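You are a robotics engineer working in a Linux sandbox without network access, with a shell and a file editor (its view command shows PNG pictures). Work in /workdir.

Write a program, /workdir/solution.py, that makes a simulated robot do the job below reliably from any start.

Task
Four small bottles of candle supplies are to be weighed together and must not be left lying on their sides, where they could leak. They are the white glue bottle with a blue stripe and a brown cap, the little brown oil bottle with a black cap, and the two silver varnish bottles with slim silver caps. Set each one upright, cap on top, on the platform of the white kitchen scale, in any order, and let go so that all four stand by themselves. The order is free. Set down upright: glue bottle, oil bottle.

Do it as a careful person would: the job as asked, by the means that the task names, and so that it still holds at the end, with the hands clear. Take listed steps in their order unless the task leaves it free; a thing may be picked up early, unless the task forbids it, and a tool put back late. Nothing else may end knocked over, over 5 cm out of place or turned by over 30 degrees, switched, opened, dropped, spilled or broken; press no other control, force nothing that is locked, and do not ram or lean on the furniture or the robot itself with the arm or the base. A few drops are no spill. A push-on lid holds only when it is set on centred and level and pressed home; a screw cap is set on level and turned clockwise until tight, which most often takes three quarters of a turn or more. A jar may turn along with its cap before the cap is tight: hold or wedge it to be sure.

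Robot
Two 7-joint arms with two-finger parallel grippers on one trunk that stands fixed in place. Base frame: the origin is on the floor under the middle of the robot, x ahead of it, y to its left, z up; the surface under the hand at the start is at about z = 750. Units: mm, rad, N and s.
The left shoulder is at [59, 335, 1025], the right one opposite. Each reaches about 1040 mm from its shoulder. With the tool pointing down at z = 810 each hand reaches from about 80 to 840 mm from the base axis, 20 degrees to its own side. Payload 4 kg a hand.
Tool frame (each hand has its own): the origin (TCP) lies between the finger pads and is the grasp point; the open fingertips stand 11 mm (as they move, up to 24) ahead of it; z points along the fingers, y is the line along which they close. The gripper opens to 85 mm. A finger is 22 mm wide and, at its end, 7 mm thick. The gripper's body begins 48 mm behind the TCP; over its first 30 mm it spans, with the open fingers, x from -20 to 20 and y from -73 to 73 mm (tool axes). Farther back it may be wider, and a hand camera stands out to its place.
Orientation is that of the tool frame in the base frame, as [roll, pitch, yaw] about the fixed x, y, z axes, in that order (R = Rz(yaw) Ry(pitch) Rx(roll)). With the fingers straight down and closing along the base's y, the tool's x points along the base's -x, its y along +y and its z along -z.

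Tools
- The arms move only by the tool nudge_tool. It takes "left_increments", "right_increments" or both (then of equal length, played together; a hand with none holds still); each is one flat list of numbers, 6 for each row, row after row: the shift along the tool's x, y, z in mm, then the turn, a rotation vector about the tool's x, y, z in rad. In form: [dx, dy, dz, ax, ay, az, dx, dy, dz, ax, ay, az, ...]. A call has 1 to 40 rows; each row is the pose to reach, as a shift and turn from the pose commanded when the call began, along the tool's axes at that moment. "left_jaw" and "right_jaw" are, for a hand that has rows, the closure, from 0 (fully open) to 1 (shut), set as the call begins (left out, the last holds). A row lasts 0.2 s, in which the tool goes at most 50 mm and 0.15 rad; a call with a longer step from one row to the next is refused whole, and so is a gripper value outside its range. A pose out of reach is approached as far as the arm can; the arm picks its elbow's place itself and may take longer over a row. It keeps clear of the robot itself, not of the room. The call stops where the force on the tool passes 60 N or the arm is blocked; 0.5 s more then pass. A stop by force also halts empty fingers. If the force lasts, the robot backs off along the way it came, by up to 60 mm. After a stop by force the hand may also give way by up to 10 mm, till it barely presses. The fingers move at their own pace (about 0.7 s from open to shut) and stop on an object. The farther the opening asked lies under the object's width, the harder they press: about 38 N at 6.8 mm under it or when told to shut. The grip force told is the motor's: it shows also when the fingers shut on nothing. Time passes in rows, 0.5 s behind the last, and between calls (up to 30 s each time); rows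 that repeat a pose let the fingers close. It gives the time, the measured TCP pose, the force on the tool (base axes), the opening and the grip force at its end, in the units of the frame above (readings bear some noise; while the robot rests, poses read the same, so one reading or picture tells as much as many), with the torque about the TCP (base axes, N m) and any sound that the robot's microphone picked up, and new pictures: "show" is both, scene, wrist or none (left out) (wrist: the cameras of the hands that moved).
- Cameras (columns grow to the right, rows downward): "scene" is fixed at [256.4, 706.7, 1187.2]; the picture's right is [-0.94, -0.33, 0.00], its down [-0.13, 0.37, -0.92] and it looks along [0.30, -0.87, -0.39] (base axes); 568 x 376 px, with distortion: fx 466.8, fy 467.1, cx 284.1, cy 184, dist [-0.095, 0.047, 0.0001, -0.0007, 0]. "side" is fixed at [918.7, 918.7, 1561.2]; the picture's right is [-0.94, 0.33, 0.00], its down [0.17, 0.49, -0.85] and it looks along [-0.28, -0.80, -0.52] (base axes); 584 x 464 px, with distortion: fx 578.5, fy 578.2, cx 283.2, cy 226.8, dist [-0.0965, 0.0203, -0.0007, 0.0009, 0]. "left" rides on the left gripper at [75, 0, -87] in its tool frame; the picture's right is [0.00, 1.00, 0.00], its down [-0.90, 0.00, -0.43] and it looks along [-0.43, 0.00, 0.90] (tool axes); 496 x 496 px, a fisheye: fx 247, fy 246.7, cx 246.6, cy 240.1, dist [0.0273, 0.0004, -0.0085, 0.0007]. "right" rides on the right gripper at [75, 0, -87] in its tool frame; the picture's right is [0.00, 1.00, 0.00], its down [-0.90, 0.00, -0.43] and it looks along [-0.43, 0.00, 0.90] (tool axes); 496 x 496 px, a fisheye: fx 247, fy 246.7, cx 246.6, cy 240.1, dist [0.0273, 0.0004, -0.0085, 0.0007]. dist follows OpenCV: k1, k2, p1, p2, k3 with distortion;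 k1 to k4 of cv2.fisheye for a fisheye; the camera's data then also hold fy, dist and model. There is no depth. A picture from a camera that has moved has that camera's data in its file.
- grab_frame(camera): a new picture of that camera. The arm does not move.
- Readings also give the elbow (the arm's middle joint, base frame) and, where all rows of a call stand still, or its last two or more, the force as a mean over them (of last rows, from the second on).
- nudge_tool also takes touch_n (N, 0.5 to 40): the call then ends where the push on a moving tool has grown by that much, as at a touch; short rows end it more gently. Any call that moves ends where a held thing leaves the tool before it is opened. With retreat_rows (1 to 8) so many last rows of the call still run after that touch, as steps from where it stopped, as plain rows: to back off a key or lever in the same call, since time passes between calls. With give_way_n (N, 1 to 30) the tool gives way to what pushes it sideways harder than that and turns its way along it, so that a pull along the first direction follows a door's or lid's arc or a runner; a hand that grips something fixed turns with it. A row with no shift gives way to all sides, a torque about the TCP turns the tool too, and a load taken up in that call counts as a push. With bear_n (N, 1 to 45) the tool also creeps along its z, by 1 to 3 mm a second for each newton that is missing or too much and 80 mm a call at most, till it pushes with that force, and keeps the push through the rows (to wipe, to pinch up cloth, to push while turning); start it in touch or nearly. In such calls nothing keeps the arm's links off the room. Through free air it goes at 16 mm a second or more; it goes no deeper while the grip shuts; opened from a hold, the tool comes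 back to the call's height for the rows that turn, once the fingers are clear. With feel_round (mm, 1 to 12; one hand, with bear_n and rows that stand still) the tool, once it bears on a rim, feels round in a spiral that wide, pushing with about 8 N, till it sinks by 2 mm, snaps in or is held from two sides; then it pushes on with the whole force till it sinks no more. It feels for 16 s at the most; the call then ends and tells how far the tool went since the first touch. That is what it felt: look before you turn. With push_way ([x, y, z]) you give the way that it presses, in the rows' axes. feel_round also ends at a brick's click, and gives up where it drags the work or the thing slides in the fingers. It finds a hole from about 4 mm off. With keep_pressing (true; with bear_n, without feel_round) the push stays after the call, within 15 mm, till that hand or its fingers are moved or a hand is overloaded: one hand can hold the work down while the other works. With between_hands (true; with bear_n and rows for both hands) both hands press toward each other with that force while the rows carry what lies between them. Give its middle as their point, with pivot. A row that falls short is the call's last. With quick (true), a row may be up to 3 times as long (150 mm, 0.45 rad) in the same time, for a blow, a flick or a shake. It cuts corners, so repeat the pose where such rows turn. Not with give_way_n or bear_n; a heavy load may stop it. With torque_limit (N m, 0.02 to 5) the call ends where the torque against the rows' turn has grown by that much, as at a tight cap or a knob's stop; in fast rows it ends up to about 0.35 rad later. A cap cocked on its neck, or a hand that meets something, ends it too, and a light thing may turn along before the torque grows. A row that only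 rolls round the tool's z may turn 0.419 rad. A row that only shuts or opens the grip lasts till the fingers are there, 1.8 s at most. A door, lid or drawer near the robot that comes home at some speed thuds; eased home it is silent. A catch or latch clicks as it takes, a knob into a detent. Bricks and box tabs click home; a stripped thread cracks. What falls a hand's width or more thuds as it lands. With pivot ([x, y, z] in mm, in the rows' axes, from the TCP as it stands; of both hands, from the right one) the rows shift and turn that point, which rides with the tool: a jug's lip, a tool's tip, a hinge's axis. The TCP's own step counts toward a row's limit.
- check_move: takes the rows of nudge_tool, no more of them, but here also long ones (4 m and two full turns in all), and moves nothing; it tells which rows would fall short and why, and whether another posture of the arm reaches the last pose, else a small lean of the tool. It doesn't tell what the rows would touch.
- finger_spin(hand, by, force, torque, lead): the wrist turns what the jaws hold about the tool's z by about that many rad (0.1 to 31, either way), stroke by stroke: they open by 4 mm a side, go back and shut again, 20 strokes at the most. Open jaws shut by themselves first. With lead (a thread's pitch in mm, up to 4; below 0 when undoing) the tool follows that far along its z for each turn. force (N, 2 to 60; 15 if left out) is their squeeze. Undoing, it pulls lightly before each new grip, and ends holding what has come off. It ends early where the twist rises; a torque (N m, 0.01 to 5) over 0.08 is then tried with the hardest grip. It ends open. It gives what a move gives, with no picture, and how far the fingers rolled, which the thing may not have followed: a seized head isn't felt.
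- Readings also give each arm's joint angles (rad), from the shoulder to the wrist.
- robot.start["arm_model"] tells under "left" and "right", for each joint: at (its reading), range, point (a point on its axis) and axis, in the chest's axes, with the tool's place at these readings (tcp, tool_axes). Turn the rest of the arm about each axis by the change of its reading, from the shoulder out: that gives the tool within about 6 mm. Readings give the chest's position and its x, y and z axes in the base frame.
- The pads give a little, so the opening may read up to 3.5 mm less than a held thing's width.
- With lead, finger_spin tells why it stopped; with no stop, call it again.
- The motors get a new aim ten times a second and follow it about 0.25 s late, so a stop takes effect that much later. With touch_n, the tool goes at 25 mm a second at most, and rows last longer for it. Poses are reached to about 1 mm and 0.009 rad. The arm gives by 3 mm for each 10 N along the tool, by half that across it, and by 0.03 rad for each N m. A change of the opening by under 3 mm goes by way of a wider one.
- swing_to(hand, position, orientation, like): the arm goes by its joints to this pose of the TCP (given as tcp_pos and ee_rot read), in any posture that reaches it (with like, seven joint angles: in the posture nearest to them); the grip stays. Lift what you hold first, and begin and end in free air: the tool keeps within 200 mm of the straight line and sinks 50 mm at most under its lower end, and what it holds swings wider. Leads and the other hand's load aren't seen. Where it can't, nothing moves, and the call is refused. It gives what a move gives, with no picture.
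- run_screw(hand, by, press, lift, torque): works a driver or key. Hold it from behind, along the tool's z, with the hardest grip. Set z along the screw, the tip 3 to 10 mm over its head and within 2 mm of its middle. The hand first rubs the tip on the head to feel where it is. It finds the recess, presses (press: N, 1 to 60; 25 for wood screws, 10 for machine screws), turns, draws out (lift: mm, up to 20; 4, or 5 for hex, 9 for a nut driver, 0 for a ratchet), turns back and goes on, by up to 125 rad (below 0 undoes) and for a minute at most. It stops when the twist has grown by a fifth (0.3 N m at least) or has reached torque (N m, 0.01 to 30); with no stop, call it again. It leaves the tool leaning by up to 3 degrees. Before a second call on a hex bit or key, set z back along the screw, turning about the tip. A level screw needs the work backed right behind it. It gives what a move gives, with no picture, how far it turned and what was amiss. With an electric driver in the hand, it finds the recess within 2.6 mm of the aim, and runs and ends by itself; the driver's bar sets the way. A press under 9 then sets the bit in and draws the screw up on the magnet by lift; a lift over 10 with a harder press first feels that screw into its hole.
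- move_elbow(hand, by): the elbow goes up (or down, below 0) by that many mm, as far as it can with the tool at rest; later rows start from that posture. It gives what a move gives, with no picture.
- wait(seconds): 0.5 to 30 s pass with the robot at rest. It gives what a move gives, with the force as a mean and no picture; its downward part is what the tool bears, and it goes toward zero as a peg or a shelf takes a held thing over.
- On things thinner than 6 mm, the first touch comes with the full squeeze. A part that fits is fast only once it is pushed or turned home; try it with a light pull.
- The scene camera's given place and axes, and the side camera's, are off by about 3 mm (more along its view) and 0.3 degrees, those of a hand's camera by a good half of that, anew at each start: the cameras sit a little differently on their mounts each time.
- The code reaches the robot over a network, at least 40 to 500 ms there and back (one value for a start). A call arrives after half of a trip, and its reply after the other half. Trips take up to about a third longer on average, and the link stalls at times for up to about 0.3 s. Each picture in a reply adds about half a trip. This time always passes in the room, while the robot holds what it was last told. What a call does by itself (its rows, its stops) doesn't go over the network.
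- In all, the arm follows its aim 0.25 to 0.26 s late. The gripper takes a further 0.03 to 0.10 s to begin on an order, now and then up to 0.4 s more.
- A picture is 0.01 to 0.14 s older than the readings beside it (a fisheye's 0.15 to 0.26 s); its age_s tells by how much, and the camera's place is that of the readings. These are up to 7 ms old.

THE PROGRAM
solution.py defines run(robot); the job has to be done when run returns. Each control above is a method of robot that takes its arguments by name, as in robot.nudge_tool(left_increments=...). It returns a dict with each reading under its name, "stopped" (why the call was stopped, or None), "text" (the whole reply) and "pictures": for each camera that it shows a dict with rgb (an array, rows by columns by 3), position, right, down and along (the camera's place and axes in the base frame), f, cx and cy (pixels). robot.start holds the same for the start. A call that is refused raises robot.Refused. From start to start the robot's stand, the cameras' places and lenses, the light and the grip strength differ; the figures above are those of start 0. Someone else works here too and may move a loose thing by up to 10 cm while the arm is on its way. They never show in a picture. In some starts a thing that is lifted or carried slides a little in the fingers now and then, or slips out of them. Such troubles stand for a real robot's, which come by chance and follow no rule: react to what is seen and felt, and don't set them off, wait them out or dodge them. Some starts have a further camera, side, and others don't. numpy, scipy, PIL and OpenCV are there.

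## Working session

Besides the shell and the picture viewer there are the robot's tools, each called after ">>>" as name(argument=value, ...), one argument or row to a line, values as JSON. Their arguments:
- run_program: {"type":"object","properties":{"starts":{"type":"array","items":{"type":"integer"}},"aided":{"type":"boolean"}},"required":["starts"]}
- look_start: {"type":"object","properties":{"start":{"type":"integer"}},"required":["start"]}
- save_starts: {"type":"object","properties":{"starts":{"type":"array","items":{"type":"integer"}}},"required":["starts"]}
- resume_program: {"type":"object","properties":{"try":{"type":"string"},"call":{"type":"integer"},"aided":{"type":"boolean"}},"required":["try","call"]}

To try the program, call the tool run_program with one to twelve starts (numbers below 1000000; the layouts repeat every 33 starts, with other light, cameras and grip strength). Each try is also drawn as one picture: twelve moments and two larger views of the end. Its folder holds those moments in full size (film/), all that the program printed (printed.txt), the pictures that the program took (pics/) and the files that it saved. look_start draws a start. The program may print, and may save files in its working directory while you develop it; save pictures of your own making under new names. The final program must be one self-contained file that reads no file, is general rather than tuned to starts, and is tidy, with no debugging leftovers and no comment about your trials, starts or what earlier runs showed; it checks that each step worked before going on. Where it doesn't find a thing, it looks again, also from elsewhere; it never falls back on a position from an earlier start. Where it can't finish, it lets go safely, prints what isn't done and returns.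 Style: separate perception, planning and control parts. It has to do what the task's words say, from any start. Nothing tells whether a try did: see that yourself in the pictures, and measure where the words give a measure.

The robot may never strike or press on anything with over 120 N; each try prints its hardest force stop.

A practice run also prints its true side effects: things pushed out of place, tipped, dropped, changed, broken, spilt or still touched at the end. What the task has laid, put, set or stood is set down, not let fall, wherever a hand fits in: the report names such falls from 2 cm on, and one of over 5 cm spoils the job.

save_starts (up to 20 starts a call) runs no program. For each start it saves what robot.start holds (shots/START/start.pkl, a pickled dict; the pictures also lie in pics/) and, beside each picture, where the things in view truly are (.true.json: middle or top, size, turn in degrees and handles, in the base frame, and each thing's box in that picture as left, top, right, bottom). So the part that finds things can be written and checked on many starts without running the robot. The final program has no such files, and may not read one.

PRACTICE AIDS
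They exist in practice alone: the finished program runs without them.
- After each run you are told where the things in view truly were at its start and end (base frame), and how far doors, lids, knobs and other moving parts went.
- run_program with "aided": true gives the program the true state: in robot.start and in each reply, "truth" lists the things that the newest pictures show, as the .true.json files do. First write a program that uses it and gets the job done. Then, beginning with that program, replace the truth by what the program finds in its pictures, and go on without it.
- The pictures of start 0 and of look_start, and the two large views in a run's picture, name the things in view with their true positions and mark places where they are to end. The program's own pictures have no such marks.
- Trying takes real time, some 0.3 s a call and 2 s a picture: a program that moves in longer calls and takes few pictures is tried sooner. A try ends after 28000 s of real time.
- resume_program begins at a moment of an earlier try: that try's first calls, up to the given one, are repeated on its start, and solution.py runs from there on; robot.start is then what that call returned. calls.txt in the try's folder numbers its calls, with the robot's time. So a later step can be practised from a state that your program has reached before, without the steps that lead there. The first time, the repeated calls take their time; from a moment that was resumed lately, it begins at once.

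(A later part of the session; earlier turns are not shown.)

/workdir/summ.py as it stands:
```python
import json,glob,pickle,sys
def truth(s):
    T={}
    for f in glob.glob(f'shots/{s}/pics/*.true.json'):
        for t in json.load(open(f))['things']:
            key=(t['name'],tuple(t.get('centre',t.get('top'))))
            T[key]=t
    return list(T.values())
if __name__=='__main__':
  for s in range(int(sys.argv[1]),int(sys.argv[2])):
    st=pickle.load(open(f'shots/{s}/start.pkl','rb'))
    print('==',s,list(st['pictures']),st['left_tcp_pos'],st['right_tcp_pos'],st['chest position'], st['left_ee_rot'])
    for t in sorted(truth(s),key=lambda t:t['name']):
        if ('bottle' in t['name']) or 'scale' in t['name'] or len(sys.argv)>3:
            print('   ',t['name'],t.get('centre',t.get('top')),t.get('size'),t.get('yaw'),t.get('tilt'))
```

View /tmp/m_side.png

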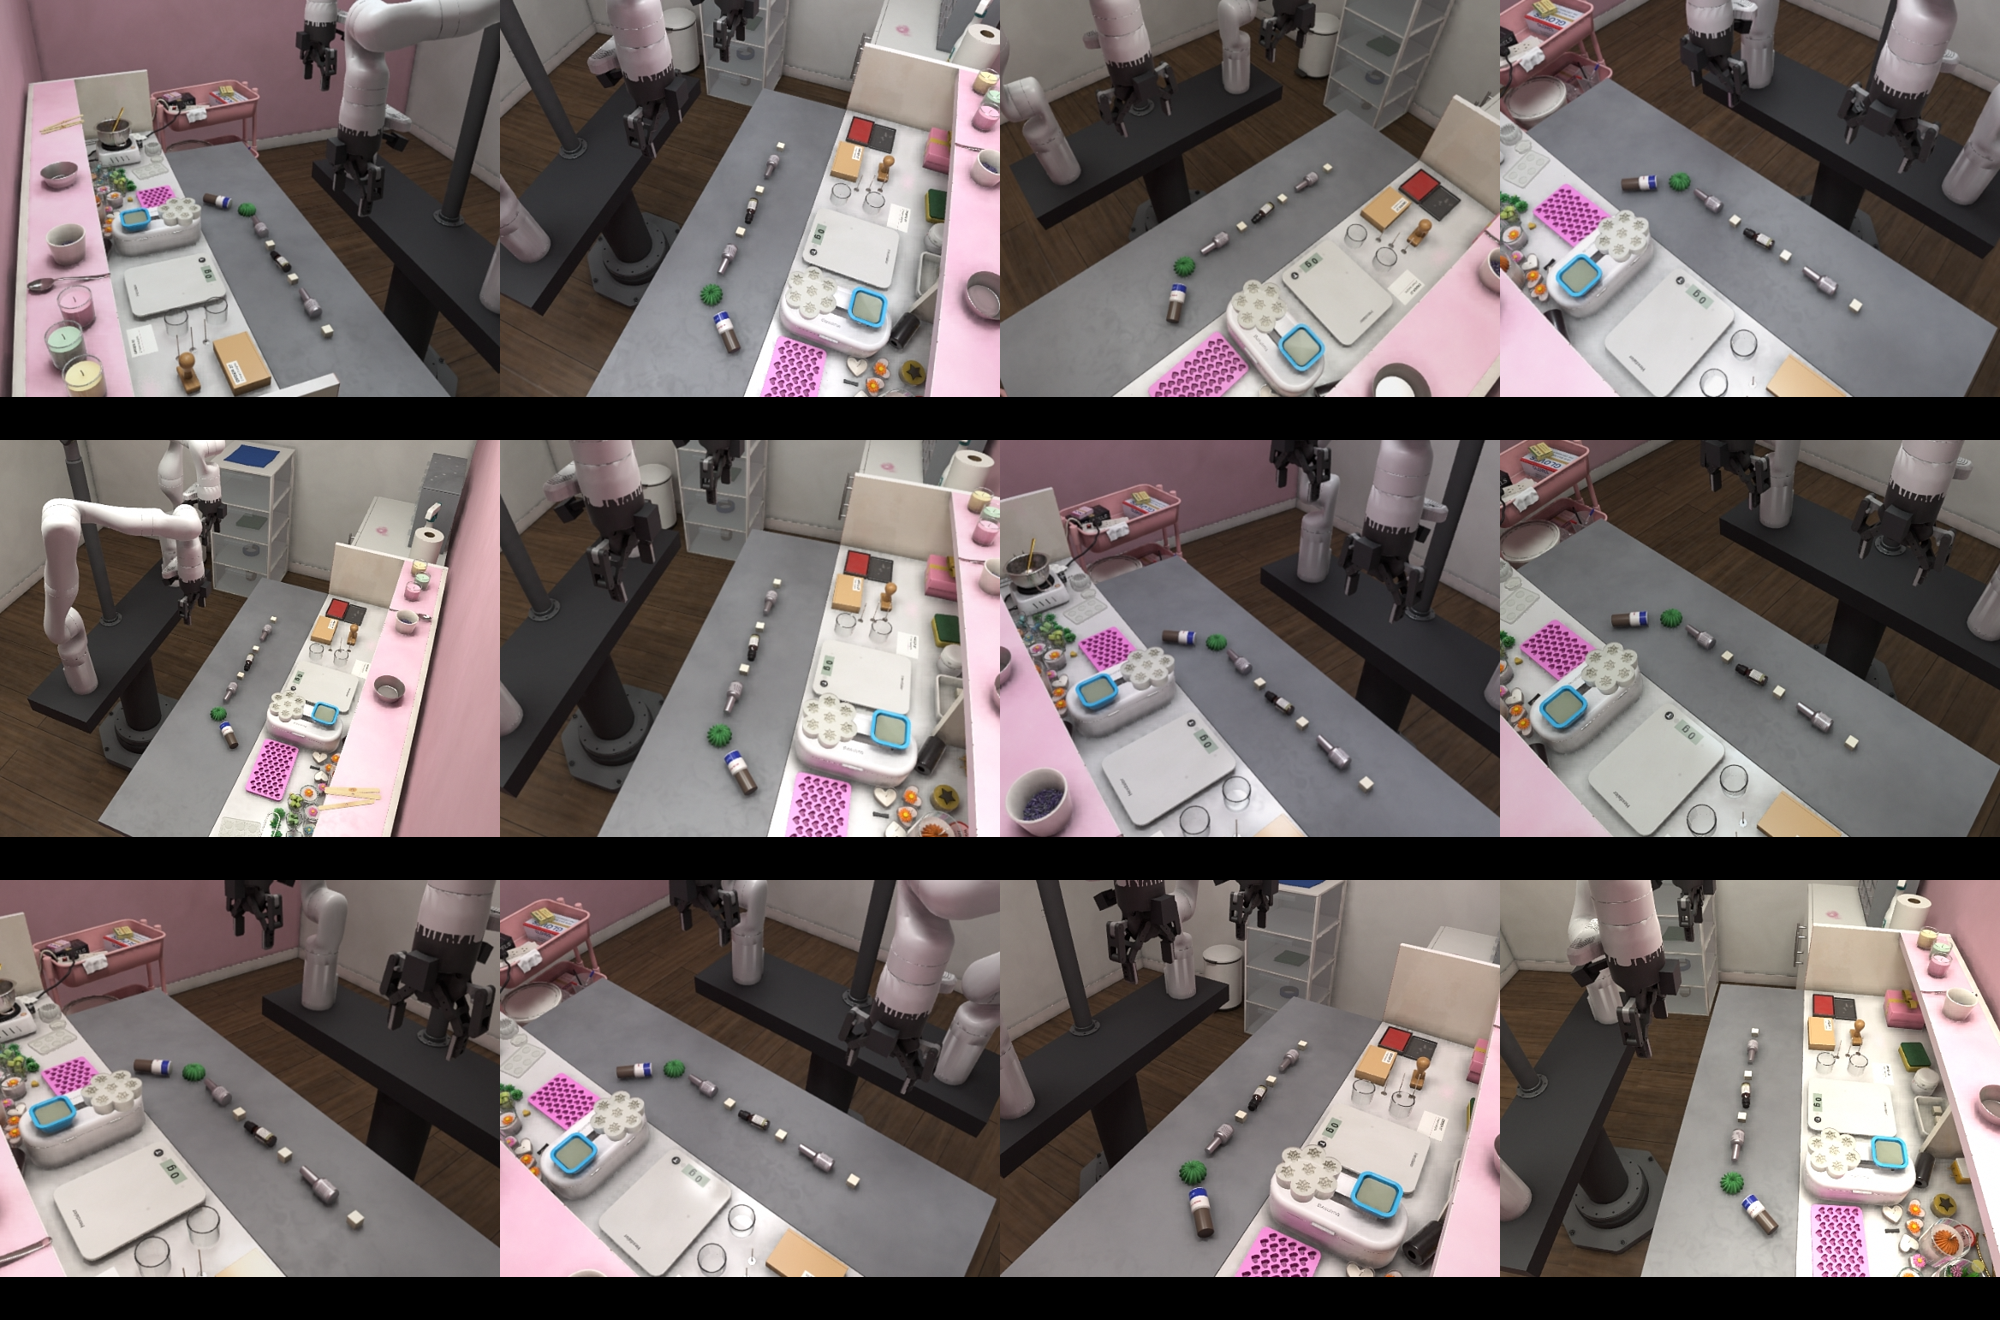

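View /tmp/m_right.png

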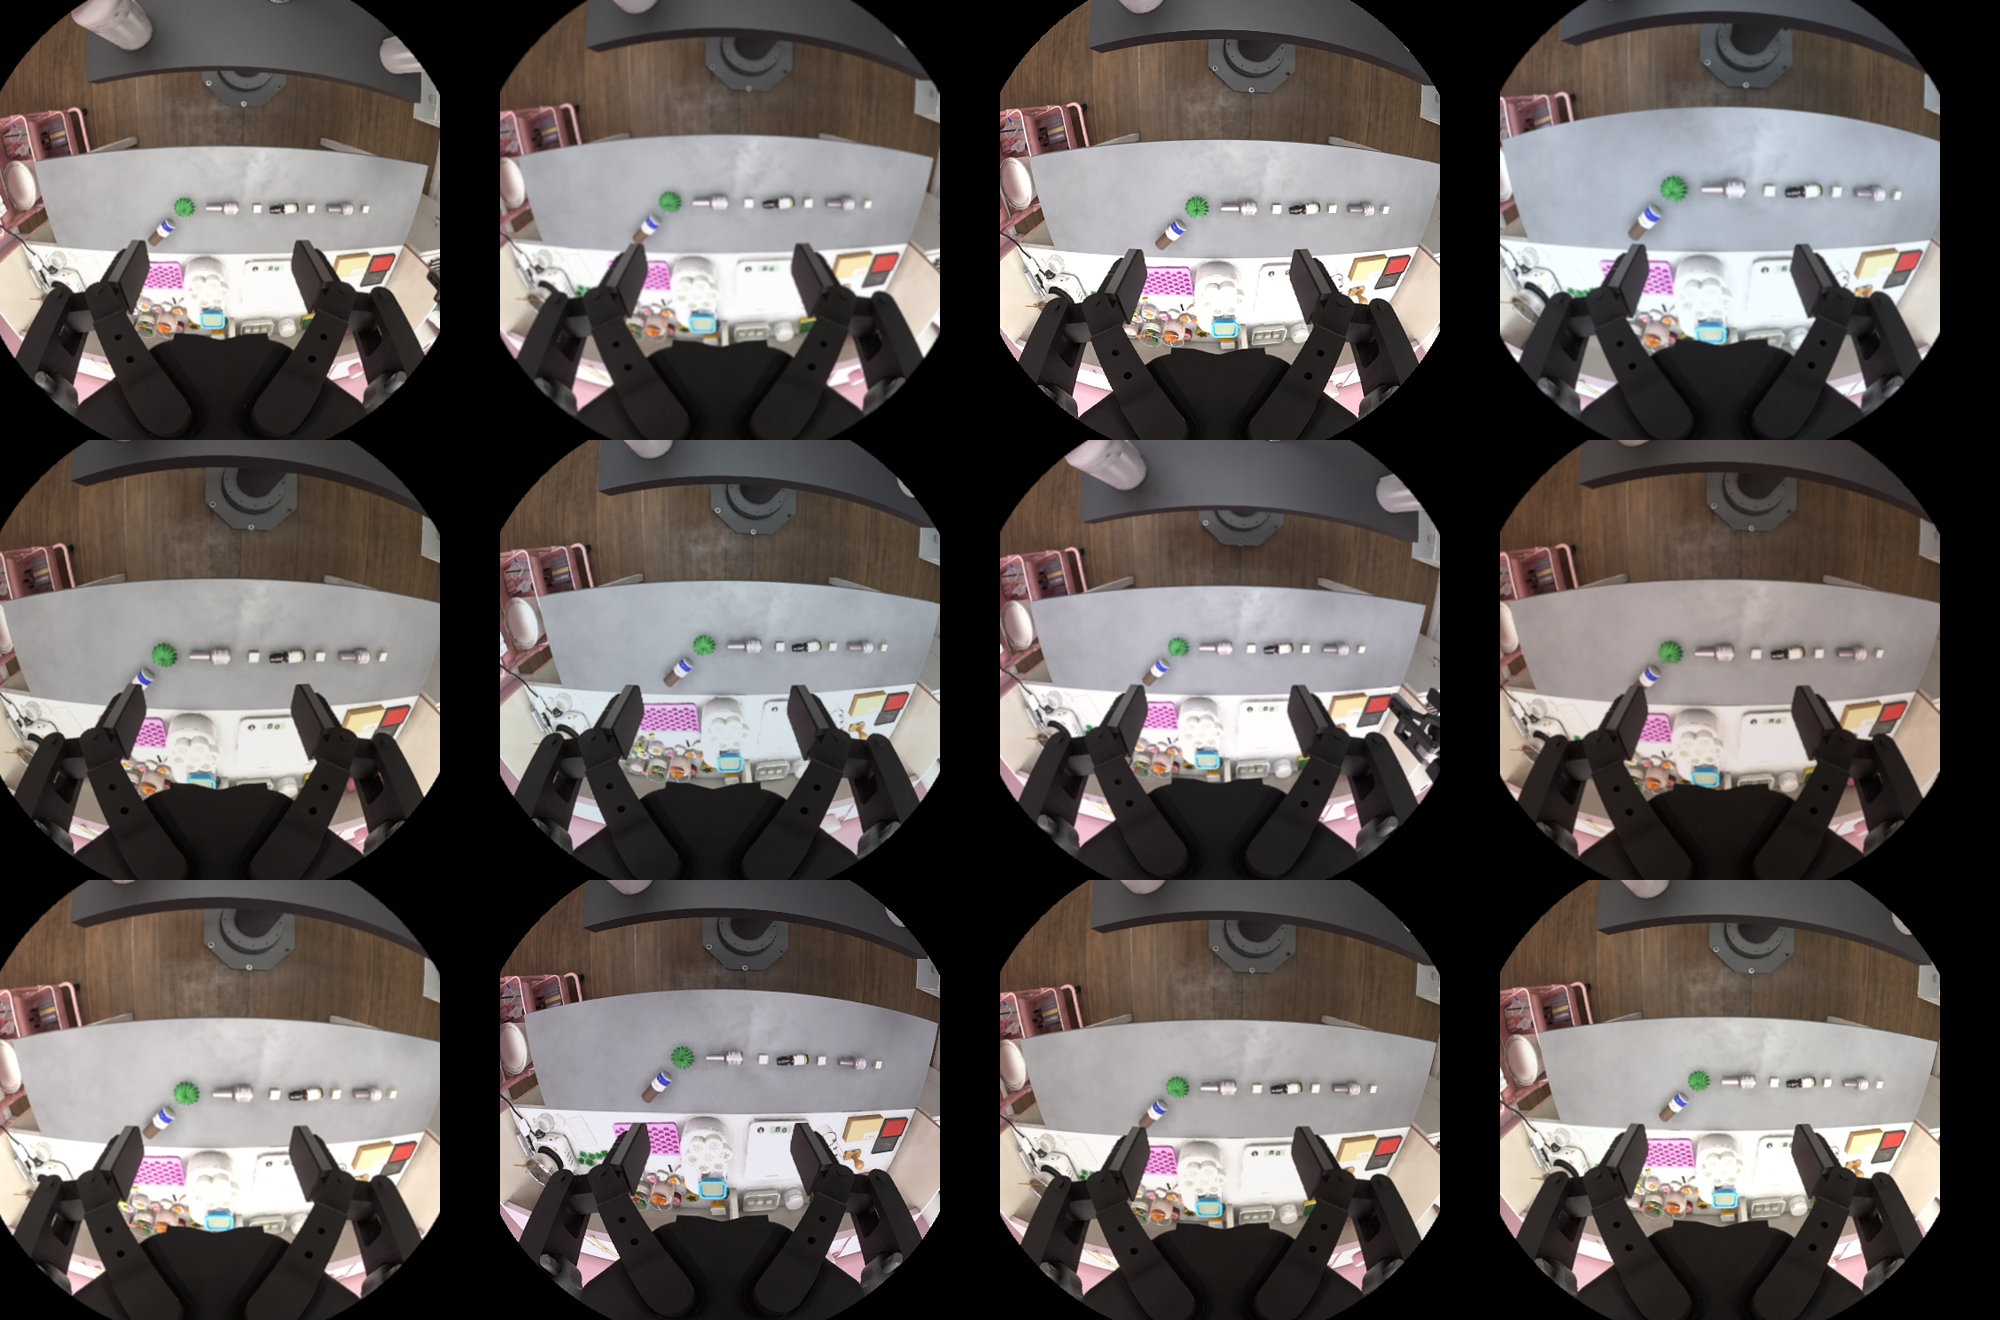

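View /tmp/m_scene.png

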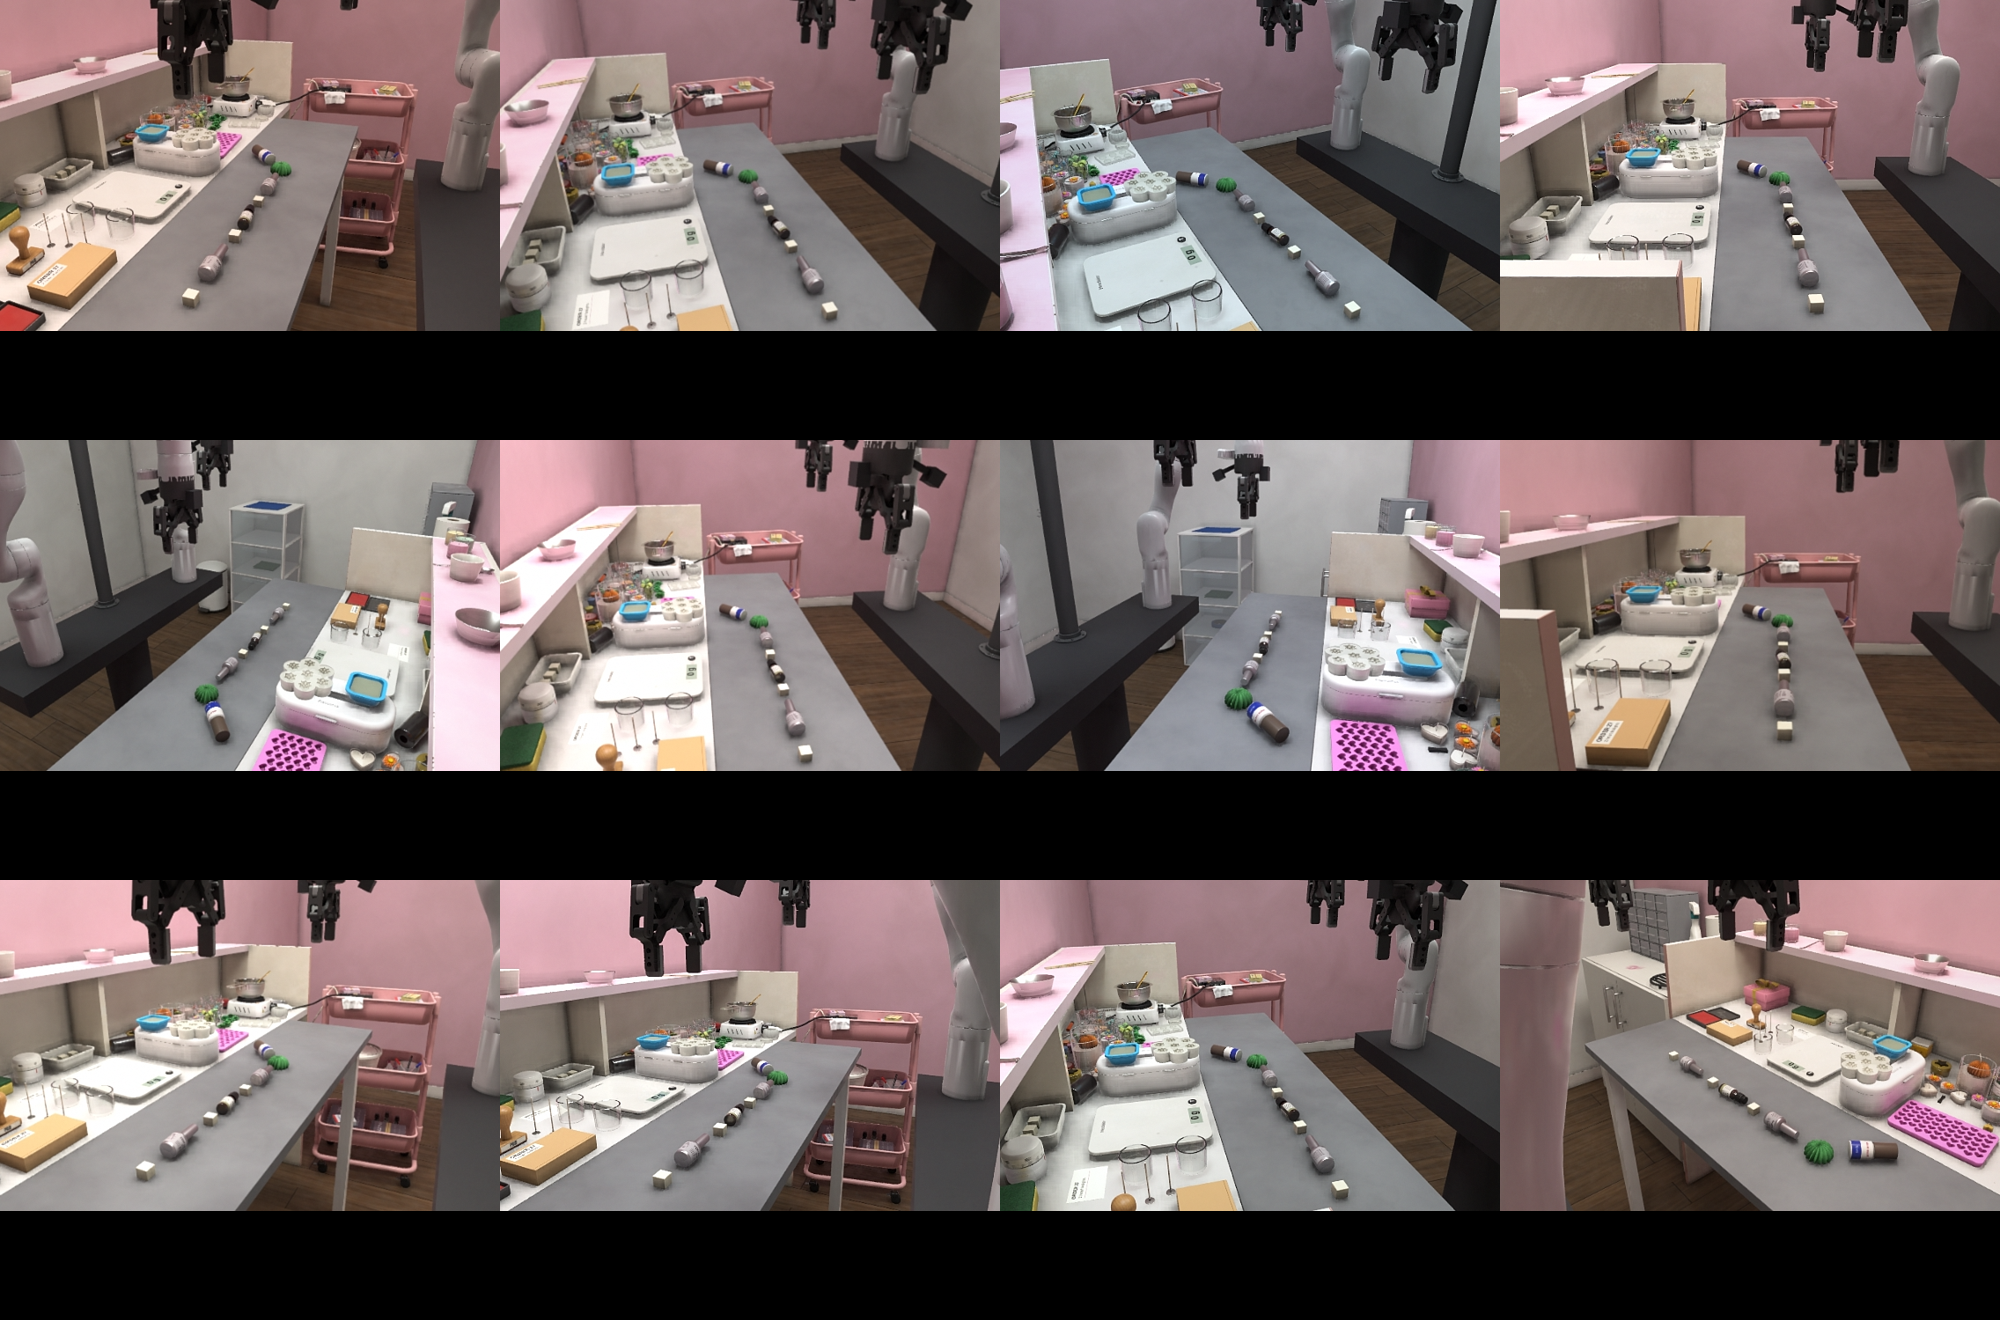

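```bash
cd /workdir; python3 -c "
from PIL import Image
a=Image.open('shots/3/pics/000_side.png'); print(a.size)
a.resize((a.width*3,a.height*3),Image.LANCZOS).save('/tmp/a.png')
"; python3 - <<'EOF'
import sys; sys.path.insert(0,'/workdir')
import os; os.chdir('/workdir')
from summ import truth
import numpy as np
seen={}
for s in range(40):
    T=truth(s)
    p=[t for t in T if t['name']=='kitchen scale pan'][0]['top']
    for t in T:
        c=np.array(t.get('centre',t.get('top',t.get('at',[0,0,0]))))
        k=(t['name'],tuple(np.round((c-[p[0]-793,p[1]-25,0])/5)*5))
        if k not in seen: seen[k]=t
for k,t in sorted(seen.items(),key=lambda x:x[0]): print(k[0],[int(x) for x in k[1]],t.get('size'),t.get('yaw'),t.get('foot_top_z'),[x for x in t if x not in('name','centre','size','yaw','tilt','foot_top_z','box','top')])
EOF
```

```text
(584, 464)
base coat bottle [500, -110, 765] [31.0, 31.0, 41.0] -14.0 [747.0, 783.0] []
base coat bottle cap [500, -150, 765] [18.0, 18.0, 38.0] -14.0 [756.0, 777.0] []
brown mailer box [700, 300, 765] [125.0, 76.0, 26.0] -88.0 [750.0, 776.0] []
green wax cactus [500, -220, 765] [52.0, 52.0, 28.0] -90.0 [750.0, 778.0] []
kitchen scale pan [795, 25, 770] [146.0, 140.0] -90.0 None []
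kitchen scale tare button [690, -30, 770] None None None ['handles', 'moves', 'axis', 'now', 'shut_open']
rose oil bottle [500, 40, 760] [24.0, 24.0, 50.0] 11.0 [745.0, 778.0] []
rose oil bottle cap [505, 5, 760] [21.0, 21.0, 23.0] 11.0 [747.0, 775.0] []
round candle glass [710, 160, 775] [52.0, 52.0, 45.0] -90.0 [750.0, 795.0] []
seven-cup succulent mould [710, -165, 835] [116.0, 106.0, 24.0] -80.0 [824.0, 848.0] []
soy wax cube [500, -40, 760] [20.0, 20.0, 18.0] -90.0 [750.0, 768.0] []
soy wax cube [500, 105, 760] [20.0, 20.0, 18.0] -86.0 [750.0, 768.0] []
soy wax cube [500, 280, 760] [20.0, 20.0, 18.0] -90.0 [750.0, 768.0] []
tabbed wick [750, 215, 785] [15.0, 15.0, 70.0] -90.0 [750.0, 820.0] []
tabbed wick [780, 225, 785] [15.0, 15.0, 70.0] -90.0 [750.0, 820.0] []
tool case lid [775, -175, 815] None None None ['handles', 'moves', 'axis', 'pivot', 'now', 'shut_open']
top coat bottle [500, 210, 765] [31.0, 31.0, 41.0] -90.0 [749.0, 781.0] []
top coat bottle cap [500, 170, 765] [18.0, 18.0, 38.0] -90.0 [757.0, 776.0] []
wick glue bottle [555, -275, 765] [33.0, 33.0, 43.0] -135.0 [743.0, 790.0] []
wick glue bottle cap [585, -305, 765] [30.0, 30.0, 42.0] -135.0 [745.0, 787.0] []
```

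View /tmp/a.png

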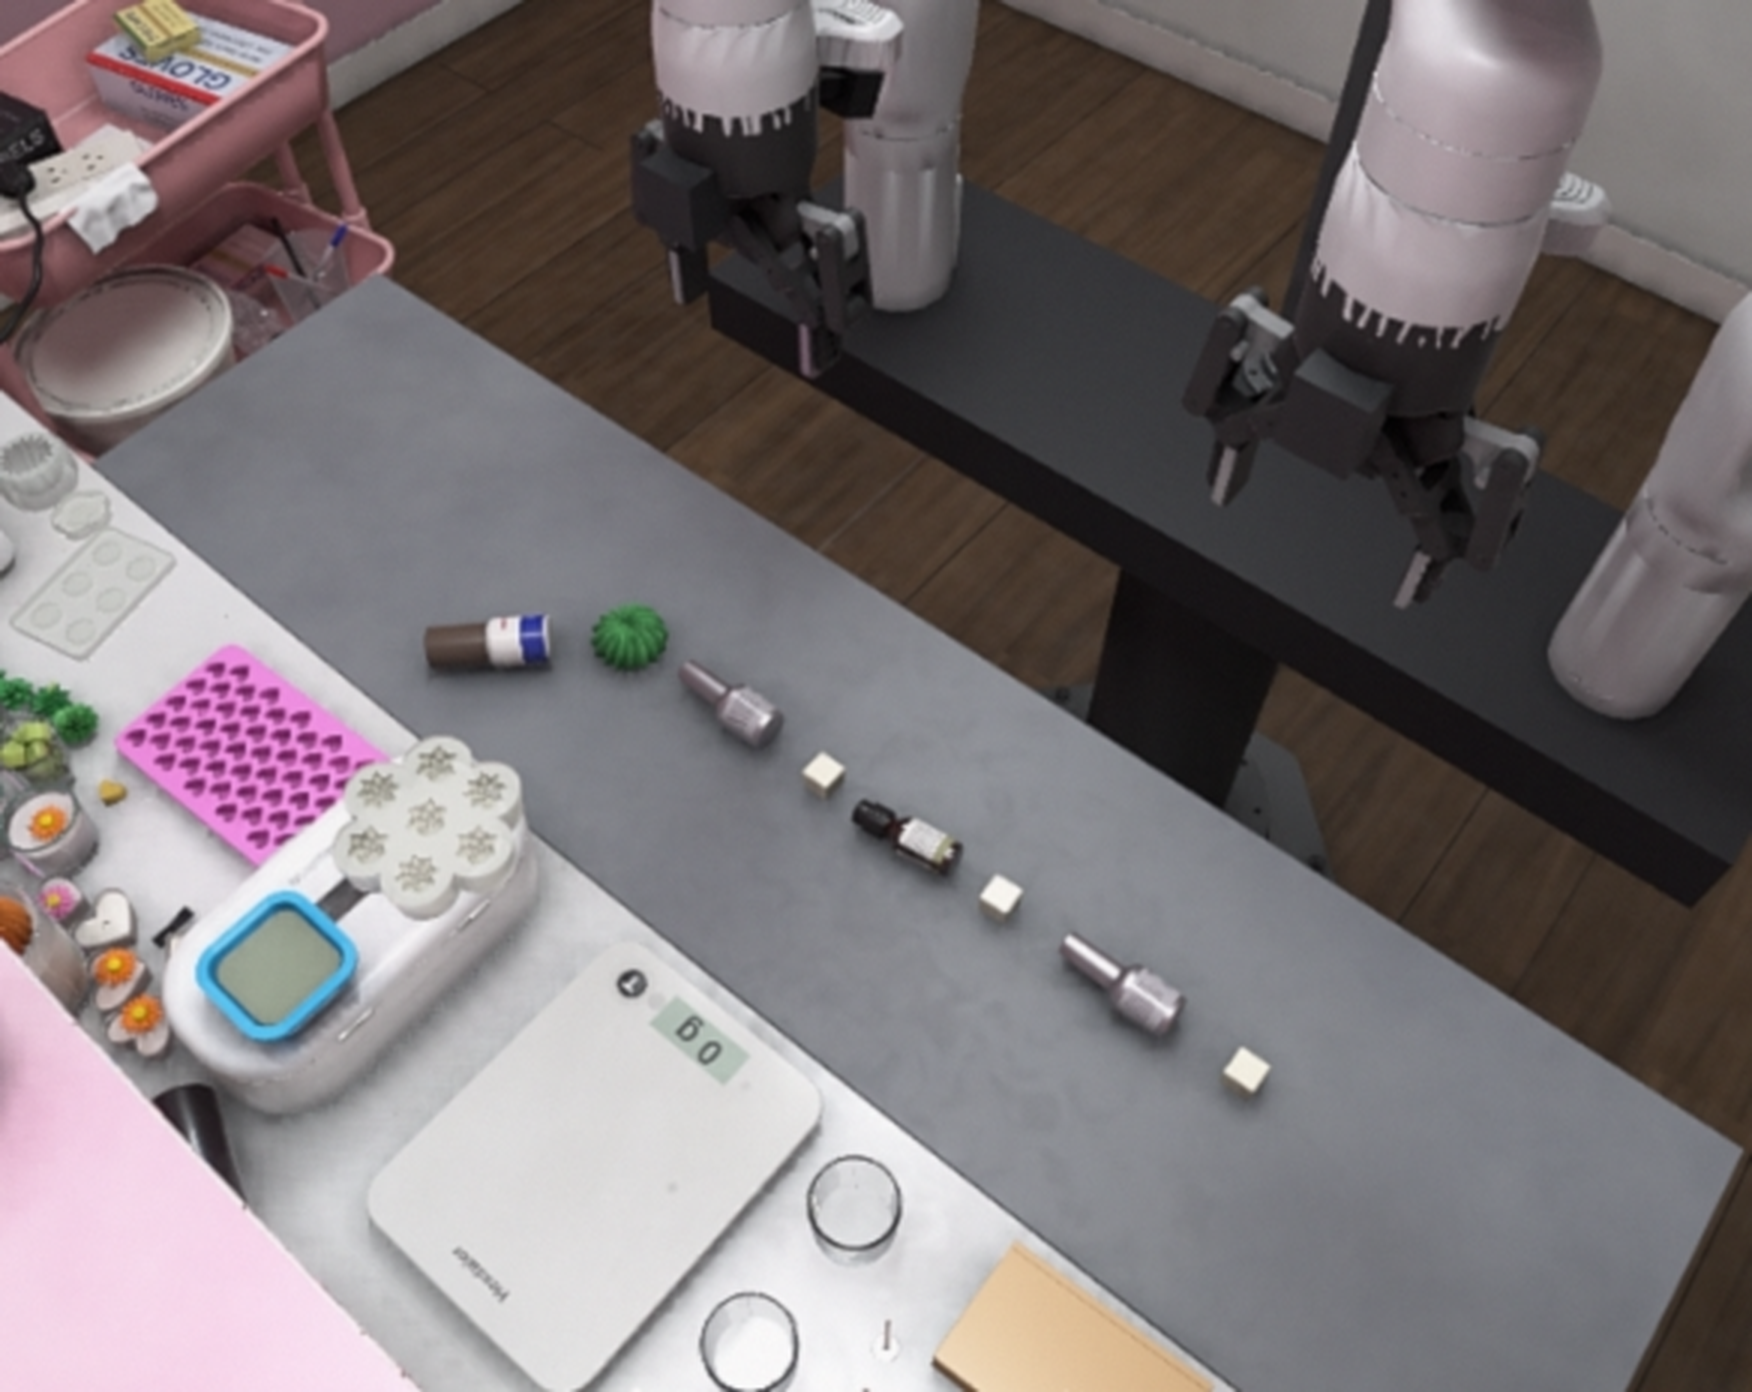

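```bash
mkdir -p /workdir/dev; cd /workdir; cat > dev/base.py <<'EOF'
import numpy as np, cv2, pickle
from scipy.spatial.transform import Rotation as Rot

def pose_of(r, hand):
    return np.array(r[hand+'_tcp_pos'],float), Rot.from_euler('xyz', r[hand+'_ee_rot']).as_matrix()

def frame(z, x):
    z=np.array(z,float); z/=np.linalg.norm(z); x=np.array(x,float); x-=z*(x@z); x/=np.linalg.norm(x)
    return np.column_stack([x,np.cross(z,x),z])

class R:
    def __init__(s, robot):
        s.robot=robot; s.last=robot.start; s.log=[]
    def move(s, hand, p, Rm, step=35, rstep=0.12, **kw):
        p0,R0=pose_of(s.last,hand)
        d=R0.T@(np.array(p)-p0); w=Rot.from_matrix(R0.T@Rm).as_rotvec()
        n=int(min(40,max(1,np.ceil(np.linalg.norm(d)/step),np.ceil(np.linalg.norm(w)/rstep))))
        rows=[]
        for i in range(1,n+1): rows+=list(d*i/n)+list(w*i/n)
        s.last=s.robot.nudge_tool(**{hand+'_increments':[float(x) for x in rows]},**kw)
        p1,R1=pose_of(s.last,hand)
        print(hand,'err',np.round(p1-p,1),np.round(Rot.from_matrix(R1.T@Rm).magnitude(),3),s.last['stopped'],s.last[hand+'_joint angles'],s.last['time'])
        return s.last
    def snap(s, cam, tag):
        r=s.robot.grab_frame(camera=cam)
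        s.log.append((tag,cam,r,{k:v for k,v in s.last.items() if k!='pictures'}))
        return r
    def save(s):
        pickle.dump(s.log,open('log.pkl','wb'))
EOF
cat > dev/e1.py <<'EOF'
def run(robot):
    r=R(robot)
    D=frame([0,0,-1],[-1,0,0])
    r.move('right',[450,-120,980],D)
    r.move('left',[450,150,1100],D)
    L=frame([0,-1,-0.45],[0,0,-1])
    L=frame([0,-1,0.2],[0,0,1])
    r.move('left',[450,150,1050],frame([0,-1,-1],[-1,0,0]))
    r.move('left',[500,70,1080],frame([0,-1,0],[-1,0,0]))
    x=r.snap('left','prof'); print(x.keys(), x['text'])
    r.move('right',[425,-120,980],frame([0,0,-1],[0,1,0]))
    r.snap('left','front_open')
    for j in (0.35,0.63,1.0):
        r.move('right',[425,-120,980],frame([0,0,-1],[0,1,0]),right_jaw=j)
        print(robot.wait(seconds=0.6)['right_grip_width'])
        r.snap('left','front_%g'%j)
    r.move('right',[425,-120,980],frame([0,0,-1],[0,-1,0]) @ Rot.from_rotvec([0,0,0]).as_matrix() if False else D,right_jaw=0.63)
    r.snap('left','prof2')
    r.move('right',[425,-120,980],frame([0,0,-1],[0,-1,0]),right_jaw=0)
    r.snap('left','back')
    r.move('left',[420,300,1100],D)
    r.move('right',[500,-120,900],D)
    r.snap('right','t1')
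    r.move('right',[500,60,880],D)
    r.snap('right','t2')
    r.move('right',[680,25,900],frame([1,0,-1],[-1,0,0]))
    r.snap('right','s1')
    r.move('right',[680,-105,960],frame([1,0,-1],[-1,0,0]))
    r.snap('right','s2')
    r.move('right',[760,25,880],frame([1,0,-2],[-1,0,0]))
    x=r.snap('right','s3')
    print(x.get('truth'))
    r.move('right',[560,-280,900],D)
    r.snap('right','t3')
    print(robot.check_move(right_increments=[0,0,10,0,0,0,-600,0,0,0,0,0]))
    r.save()
EOF
cat dev/base.py dev/e1.py > solution.py
```

```text
(no output)
```

>>> run_program(
  starts=[0],
  aided=true,
)

```text
start 0: the program ran to its end; ended at 50 s after 34 calls; force stops 0; side effects: none; picture: runs/003_start0/film.png
truly, at the start (base frame, mm): wick glue bottle middle [554.0, -273.0, 766.0], turned -135.0 degrees; kitchen scale pan top [793.0, 25.0, 768.0], turned -90.0 degrees; rose oil bottle middle [500.0, 42.0, 762.0], turned 11.0 degrees; top coat bottle middle [500.0, 211.0, 765.0], turned -90.0 degrees; base coat bottle middle [498.0, -108.0, 765.0], turned -14.0 degrees; soy wax cube middle [500.0, 282.0, 759.0], turned -90.0 degrees; top coat bottle cap middle [500.0, 171.0, 766.0], turned -90.0 degrees; soy wax cube middle [499.0, 103.0, 759.0], turned -86.0 degrees; brown mailer box middle [702.0, 300.0, 763.0], turned -88.0 degrees; round candle glass middle [710.0, 160.0, 773.0], turned -90.0 degrees; tabbed wick middle [750.0, 215.0, 785.0], turned -90.0 degrees; rose oil bottle cap middle [505.0, 5.0, 761.0], turned 11.0 degrees; base coat bottle cap middle [498.0, -148.0, 766.0], turned -14.0 degrees; tabbed wick middle [782.0, 227.0, 785.0], turned -90.0 degrees; green wax cactus middle [500.0, -220.0, 764.0], turned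 -90.0 degrees; soy wax cube middle [500.0, -40.0, 759.0], turned -90.0 degrees
truly, at the end (base frame, mm): wick glue bottle middle [554.0, -273.0, 766.0], turned -135.0 degrees; kitchen scale pan top [793.0, 25.0, 768.0], turned -90.0 degrees; rose oil bottle middle [500.0, 42.0, 762.0], turned 11.0 degrees; top coat bottle middle [500.0, 211.0, 765.0], turned -90.0 degrees; base coat bottle middle [498.0, -108.0, 765.0], turned -14.0 degrees; wick glue bottle cap middle [584.0, -303.0, 766.0], turned -135.0 degrees; green wax cactus middle [500.0, -220.0, 764.0], turned -90.0 degrees; base coat bottle cap middle [498.0, -148.0, 766.0], turned -14.0 degrees; seven-cup succulent mould middle [711.0, -163.0, 836.0], turned -80.0 degrees; pink heart mould middle [734.0, -341.0, 756.0], turned -87.0 degrees; tool case lid middle [773.0, -175.0, 815.0], turned to -0.0 degrees (shut 0.0, open 100.0); white tool case middle [773.0, -175.0, 778.0], turned -90.0 degrees; soy wax cube middle [500.0, -40.0, 759.0], turned -90.0 degrees; grey-green wax slab middle [828.0, -155.0, 837.0], turned -90.0 degrees; blue silicone tub middle [828.0, -155.0, 838.0], turned -90.0 degrees; kitchen scale tare button middle [689.0, -30.0, 769.0], slid to -0.0 (shut 0.0, open 2.0)
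truly, parts that move: kitchen scale tare button slides from 0 (shut) to 2 (open) mm: -0 at the start, -0 to -0 on the way, -0 at the end; tool case lid turns from 0 (shut) to 100 (open) degrees: -0 at the start, -0 to -0 on the way, -0 at the end
reaches the last pose from here)', 'truth': [{'name': 'wick glue bottle', 'centre': [554.0, -273.0, 766.0], 'size': [33.0, 33.0, 43.0], 'yaw': -135.0, 'tilt': 90, 'foot_top_z': [743.0, 790.0]}, {'name': 'kitchen scale pan', 'top': [793.0, 25.0, 768.0], 'size': [146.0, 140.0], 'yaw': -90.0}, {'name': 'rose oil bottle', 'centre': [500.0, 42.0, 762.0], 'size': [24.0, 24.0, 50.0], 'yaw': 11.0, 'tilt': 92, 'foot_top_z': [745.0, 778.0]}, {'name': 'top coat bottle', 'centre': [500.0, 211.0, 765.0], 'size': [31.0, 31.0, 41.0], 'yaw': -90.0, 'tilt': 88, 'foot_top_z': [749.0, 781.0]}, {'name': 'base coat bottle', 'centre': [498.0, -108.0, 765.0], 'size': [31.0, 31.0, 41.0], 'yaw': -14.0, 'tilt': 88, 'foot_top_z': [747.0, 783.0]}, {'name': 'wick glue bottle cap', 'centre': [584.0, -303.0, 766.0], 'size': [30.0, 30.0, 42.0], 'yaw': -135.0, 'tilt': 90, 'foot_top_z': [745.0, 787.0]}, {'name': 'green wax cactus', 'centre': [500.0, -220.0, 764.0], 'size': [52.0, 52.0, 28.0], 'yaw': -90.0, 'tilt': 0, 'foot_top_z': [750.0, 778.0]}, {'name': 'base coat bottle cap', 'centre': [498.0, -148.0, 766.0], 'size': [18.0, 18.0, 38.0], 'yaw': -14.0, 'tilt': 88, 'foot_top_z': [756.0, 777.0]}, {'name': 'seven-cup succulent mould', 'centre': [711.0, -163.0, 836.0], 'size': [116.0, 106.0, 24.0], 'yaw': -80.0, 'tilt': 0, 'foot_top_z': [824.0, 848.0]}, {'name': 'pink heart mould', 'centre': [734.0, -341.0, 756.0], 'size': [189.0, 110.0, 12.0], 'yaw': -87.0, 'tilt': 0, 'foot_top_z': [750.0, 761.0]}, {'name': 'tool case lid', 'centre': [773.0, -175.0, 815.0], 'handles':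 [[773.0, -233.0, 814.0]], 'moves': 'turns', 'axis': [-1.0, 0.0, 0.0], 'pivot': [773.0, -117.0, 807.0], 'now': -0.0, 'shut_open': [0.0, 100.0]}, {'name': 'white tool case', 'centre': [773.0, -175.0, 778.0], 'size': [112.0, 215.0, 56.0], 'yaw': -90.0, 'tilt': 0, 'foot_top_z': [750.0, 806.0]}, {'name': 'soy wax cube', 'centre': [500.0, -40.0, 759.0], 'size': [20.0, 20.0, 18.0], 'yaw': -90.0, 'tilt': 0, 'foot_top_z': [750.0, 768.0]}, {'name': 'grey-green wax slab', 'centre': [828.0, -155.0, 837.0], 'size': [56.0, 56.0, 19.0], 'yaw': -90.0, 'tilt': 0, 'foot_top_z': [828.0, 847.0]}, {'name': 'blue silicone tub', 'centre': [828.0, -155.0, 838.0], 'size': [66.0, 66.0, 28.0], 'yaw': -90.0, 'tilt': 0, 'foot_top_z': [824.0, 852.0]}, {'name': 'kitchen scale tare button', 'centre': [689.0, -30.0, 769.0], 'handles': [[689.0, -30.0, 771.0]], 'moves': 'slides', 'axis': [0.0, 0.0, -1.0], 'now': -0.0, 'shut_open': [0.0, 2.0]}], 'pictures': {}}
```

```bash
cd /workdir; ls runs/003_start0 runs/003_start0/pics; cut -c1-420 runs/003_start0/printed.txt; python3 - <<'EOF'
import pickle,numpy as np
from PIL import Image
L=pickle.load(open('runs/003_start0/log.pkl','rb'))
W=Image.new('RGB',(3*660,2*660))
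for i,(tag,cam,r,last) in enumerate(L[:7]):
    j={0:0,1:1,2:2,3:3,5:4,6:5}.get(i)
    if j is None: continue
    im=Image.fromarray((255*(r['pictures'][cam]['rgb']/255.)**0.6).astype(np.uint8)).resize((660,660),Image.LANCZOS)
    W.paste(im,((j%3)*660,(j//3)*660))
W.save('/tmp/a.png')
EOF
```

```text
runs/003_start0:
calls.txt
film
film.png
log.pkl
pics
printed.txt
solution.py

runs/003_start0/pics:
000_left.json
000_left.png
000_right.json
000_right.png
000_scene.json
000_scene.png
000_side.json
000_side.png
006_left.json
006_left.png
009_left.json
009_left.png
012_left.json
012_left.png
016_left.json
016_left.png
019_left.json
019_left.png
022_left.json
022_left.png
024_left.json
024_left.png
028_right.json
028_right.png
031_right.json
031_right.png
033_right.json
033_right.png
035_right.json
035_right.png
038_right.json
038_right.png
040_right.json
040_right.png
right err [ 0.   0.4 -0.7] 0.004 None [0.473, 0.382, -0.026, 1.604, 0.009, 1.159, 2.641] 1.9
left err [-0.2  0.4 -0.2] 0.004 None [0.115, 0.314, -0.456, 1.342, 0.14, 1.517, 2.583] 3.4
left err [ 0.2 -0.2  0.4] 0.007 None [-0.909, 0.597, -1.241, 1.787, -0.255, 0.956, 3.063] 5.8
left err [1.7 0.2 0.3] 0.006 None [-0.824, 1.501, -1.635, 1.831, -0.005, 0.562, 3.046] 8.0
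dict_keys(['stopped', 'text', 'taken', 'truth', 'pictures']) taken
right err [ 0.  -1.1  0.9] 0.004 None [0.745, 0.332, 0.312, 1.684, -0.113, 1.143, 1.168] 11.8
right err [0.  0.1 0.2] 0.005 None [0.747, 0.333, 0.311, 1.686, -0.113, 1.141, 1.168] 13.6
55.3
right err [-0.1  0.3  0.3] 0.01 None [0.757, 0.328, 0.312, 1.693, -0.103, 1.131, 1.155] 16.1
31.3
right err [ 0.3  0.2 -0.6] 0.005 None [0.747, 0.335, 0.311, 1.688, -0.113, 1.138, 1.162] 19.1
0.0
right err [-0.7  0.4  0.2] 0.006 None [0.513, 0.326, -0.014, 1.682, 0.01, 1.129, 2.611] 24.3
right err [ 0.9 -0.2 -0.1] 0.012 None [-0.161, 1.26, -2.033, 1.653, 1.189, 1.972, 3.06] 28.4
left err [-1.1  0.2 -1.7] 0.007 None [-0.925, 0.483, -1.553, 1.545, 0.482, 1.58, 2.522] 32.4
right err [ 0.5  0.1 -0.2] 0.007 None [-0.22, 1.145, -1.559, 1.553, 1.145, 1.573, 1.808] 35.9
right err [-1.1 -0.6  0.2] 0.002 None [0.23, 1.218, -1.447, 1.175, 1.199, 1.593, 1.751] 38.1
right err [-0.1  1.3  1.7] 0.01 None [0.164, 1.133, -1.189, 1.47, 1.892, 1.285, 1.424] 40.5
right err [ 0.1 -0.8  0.3] 0.008 None [-0.18, 0.977, -1.3, 1.703, 1.827, 1.21, 1.503] 42.5
right err [-1.  -0.2  0.7] 0.007 None [0.257, 1.272, -1.243, 0.787, 1.536, 1.318, 2.096] 45.4
[{'name': 'wick glue bottle', 'centre': [554.0, -273.0, 766.0], 'size': [33.0, 33.0, 43.0], 'yaw': -135.0, 'tilt': 90, 'foot_top_z': [743.0, 790.0]}, {'name': 'kitchen scale pan', 'top': [793.0, 25.0, 768.0], 'size': [146.0, 140.0], 'yaw': -90.0}, {'name': 'rose oil bottle', 'centre': [500.0, 42.0, 762.0], 'size': [24.0, 24.0, 50.0], 'yaw': 11.0, 'tilt': 92, 'foot_top_z': [745.0, 778.0]}, {'name': 'top coat bottle', 
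right err [ 2.3  1.2 -0.5] 0.006 None [-0.539, 1.141, -1.524, 1.489, 1.133, 1.562, 2.208] 49.4
{'stopped': None, 'text': 'right hand would fall short: row 2 (row 2: joint 4, 7 at its end (1 is at the shoulder); short by 391.0 mm and 0.0 rad; no clear posture reaches the last pose from here)', 'right hand would fall short': 'row 2 (row 2: joint 4, 7 at its end (1 is at the shoulder); short by 391.0 mm and 0.0 rad; no clear posture reaches the last pose from here)', 'truth': [{'name': 'wick glue bottle', 'centre
```

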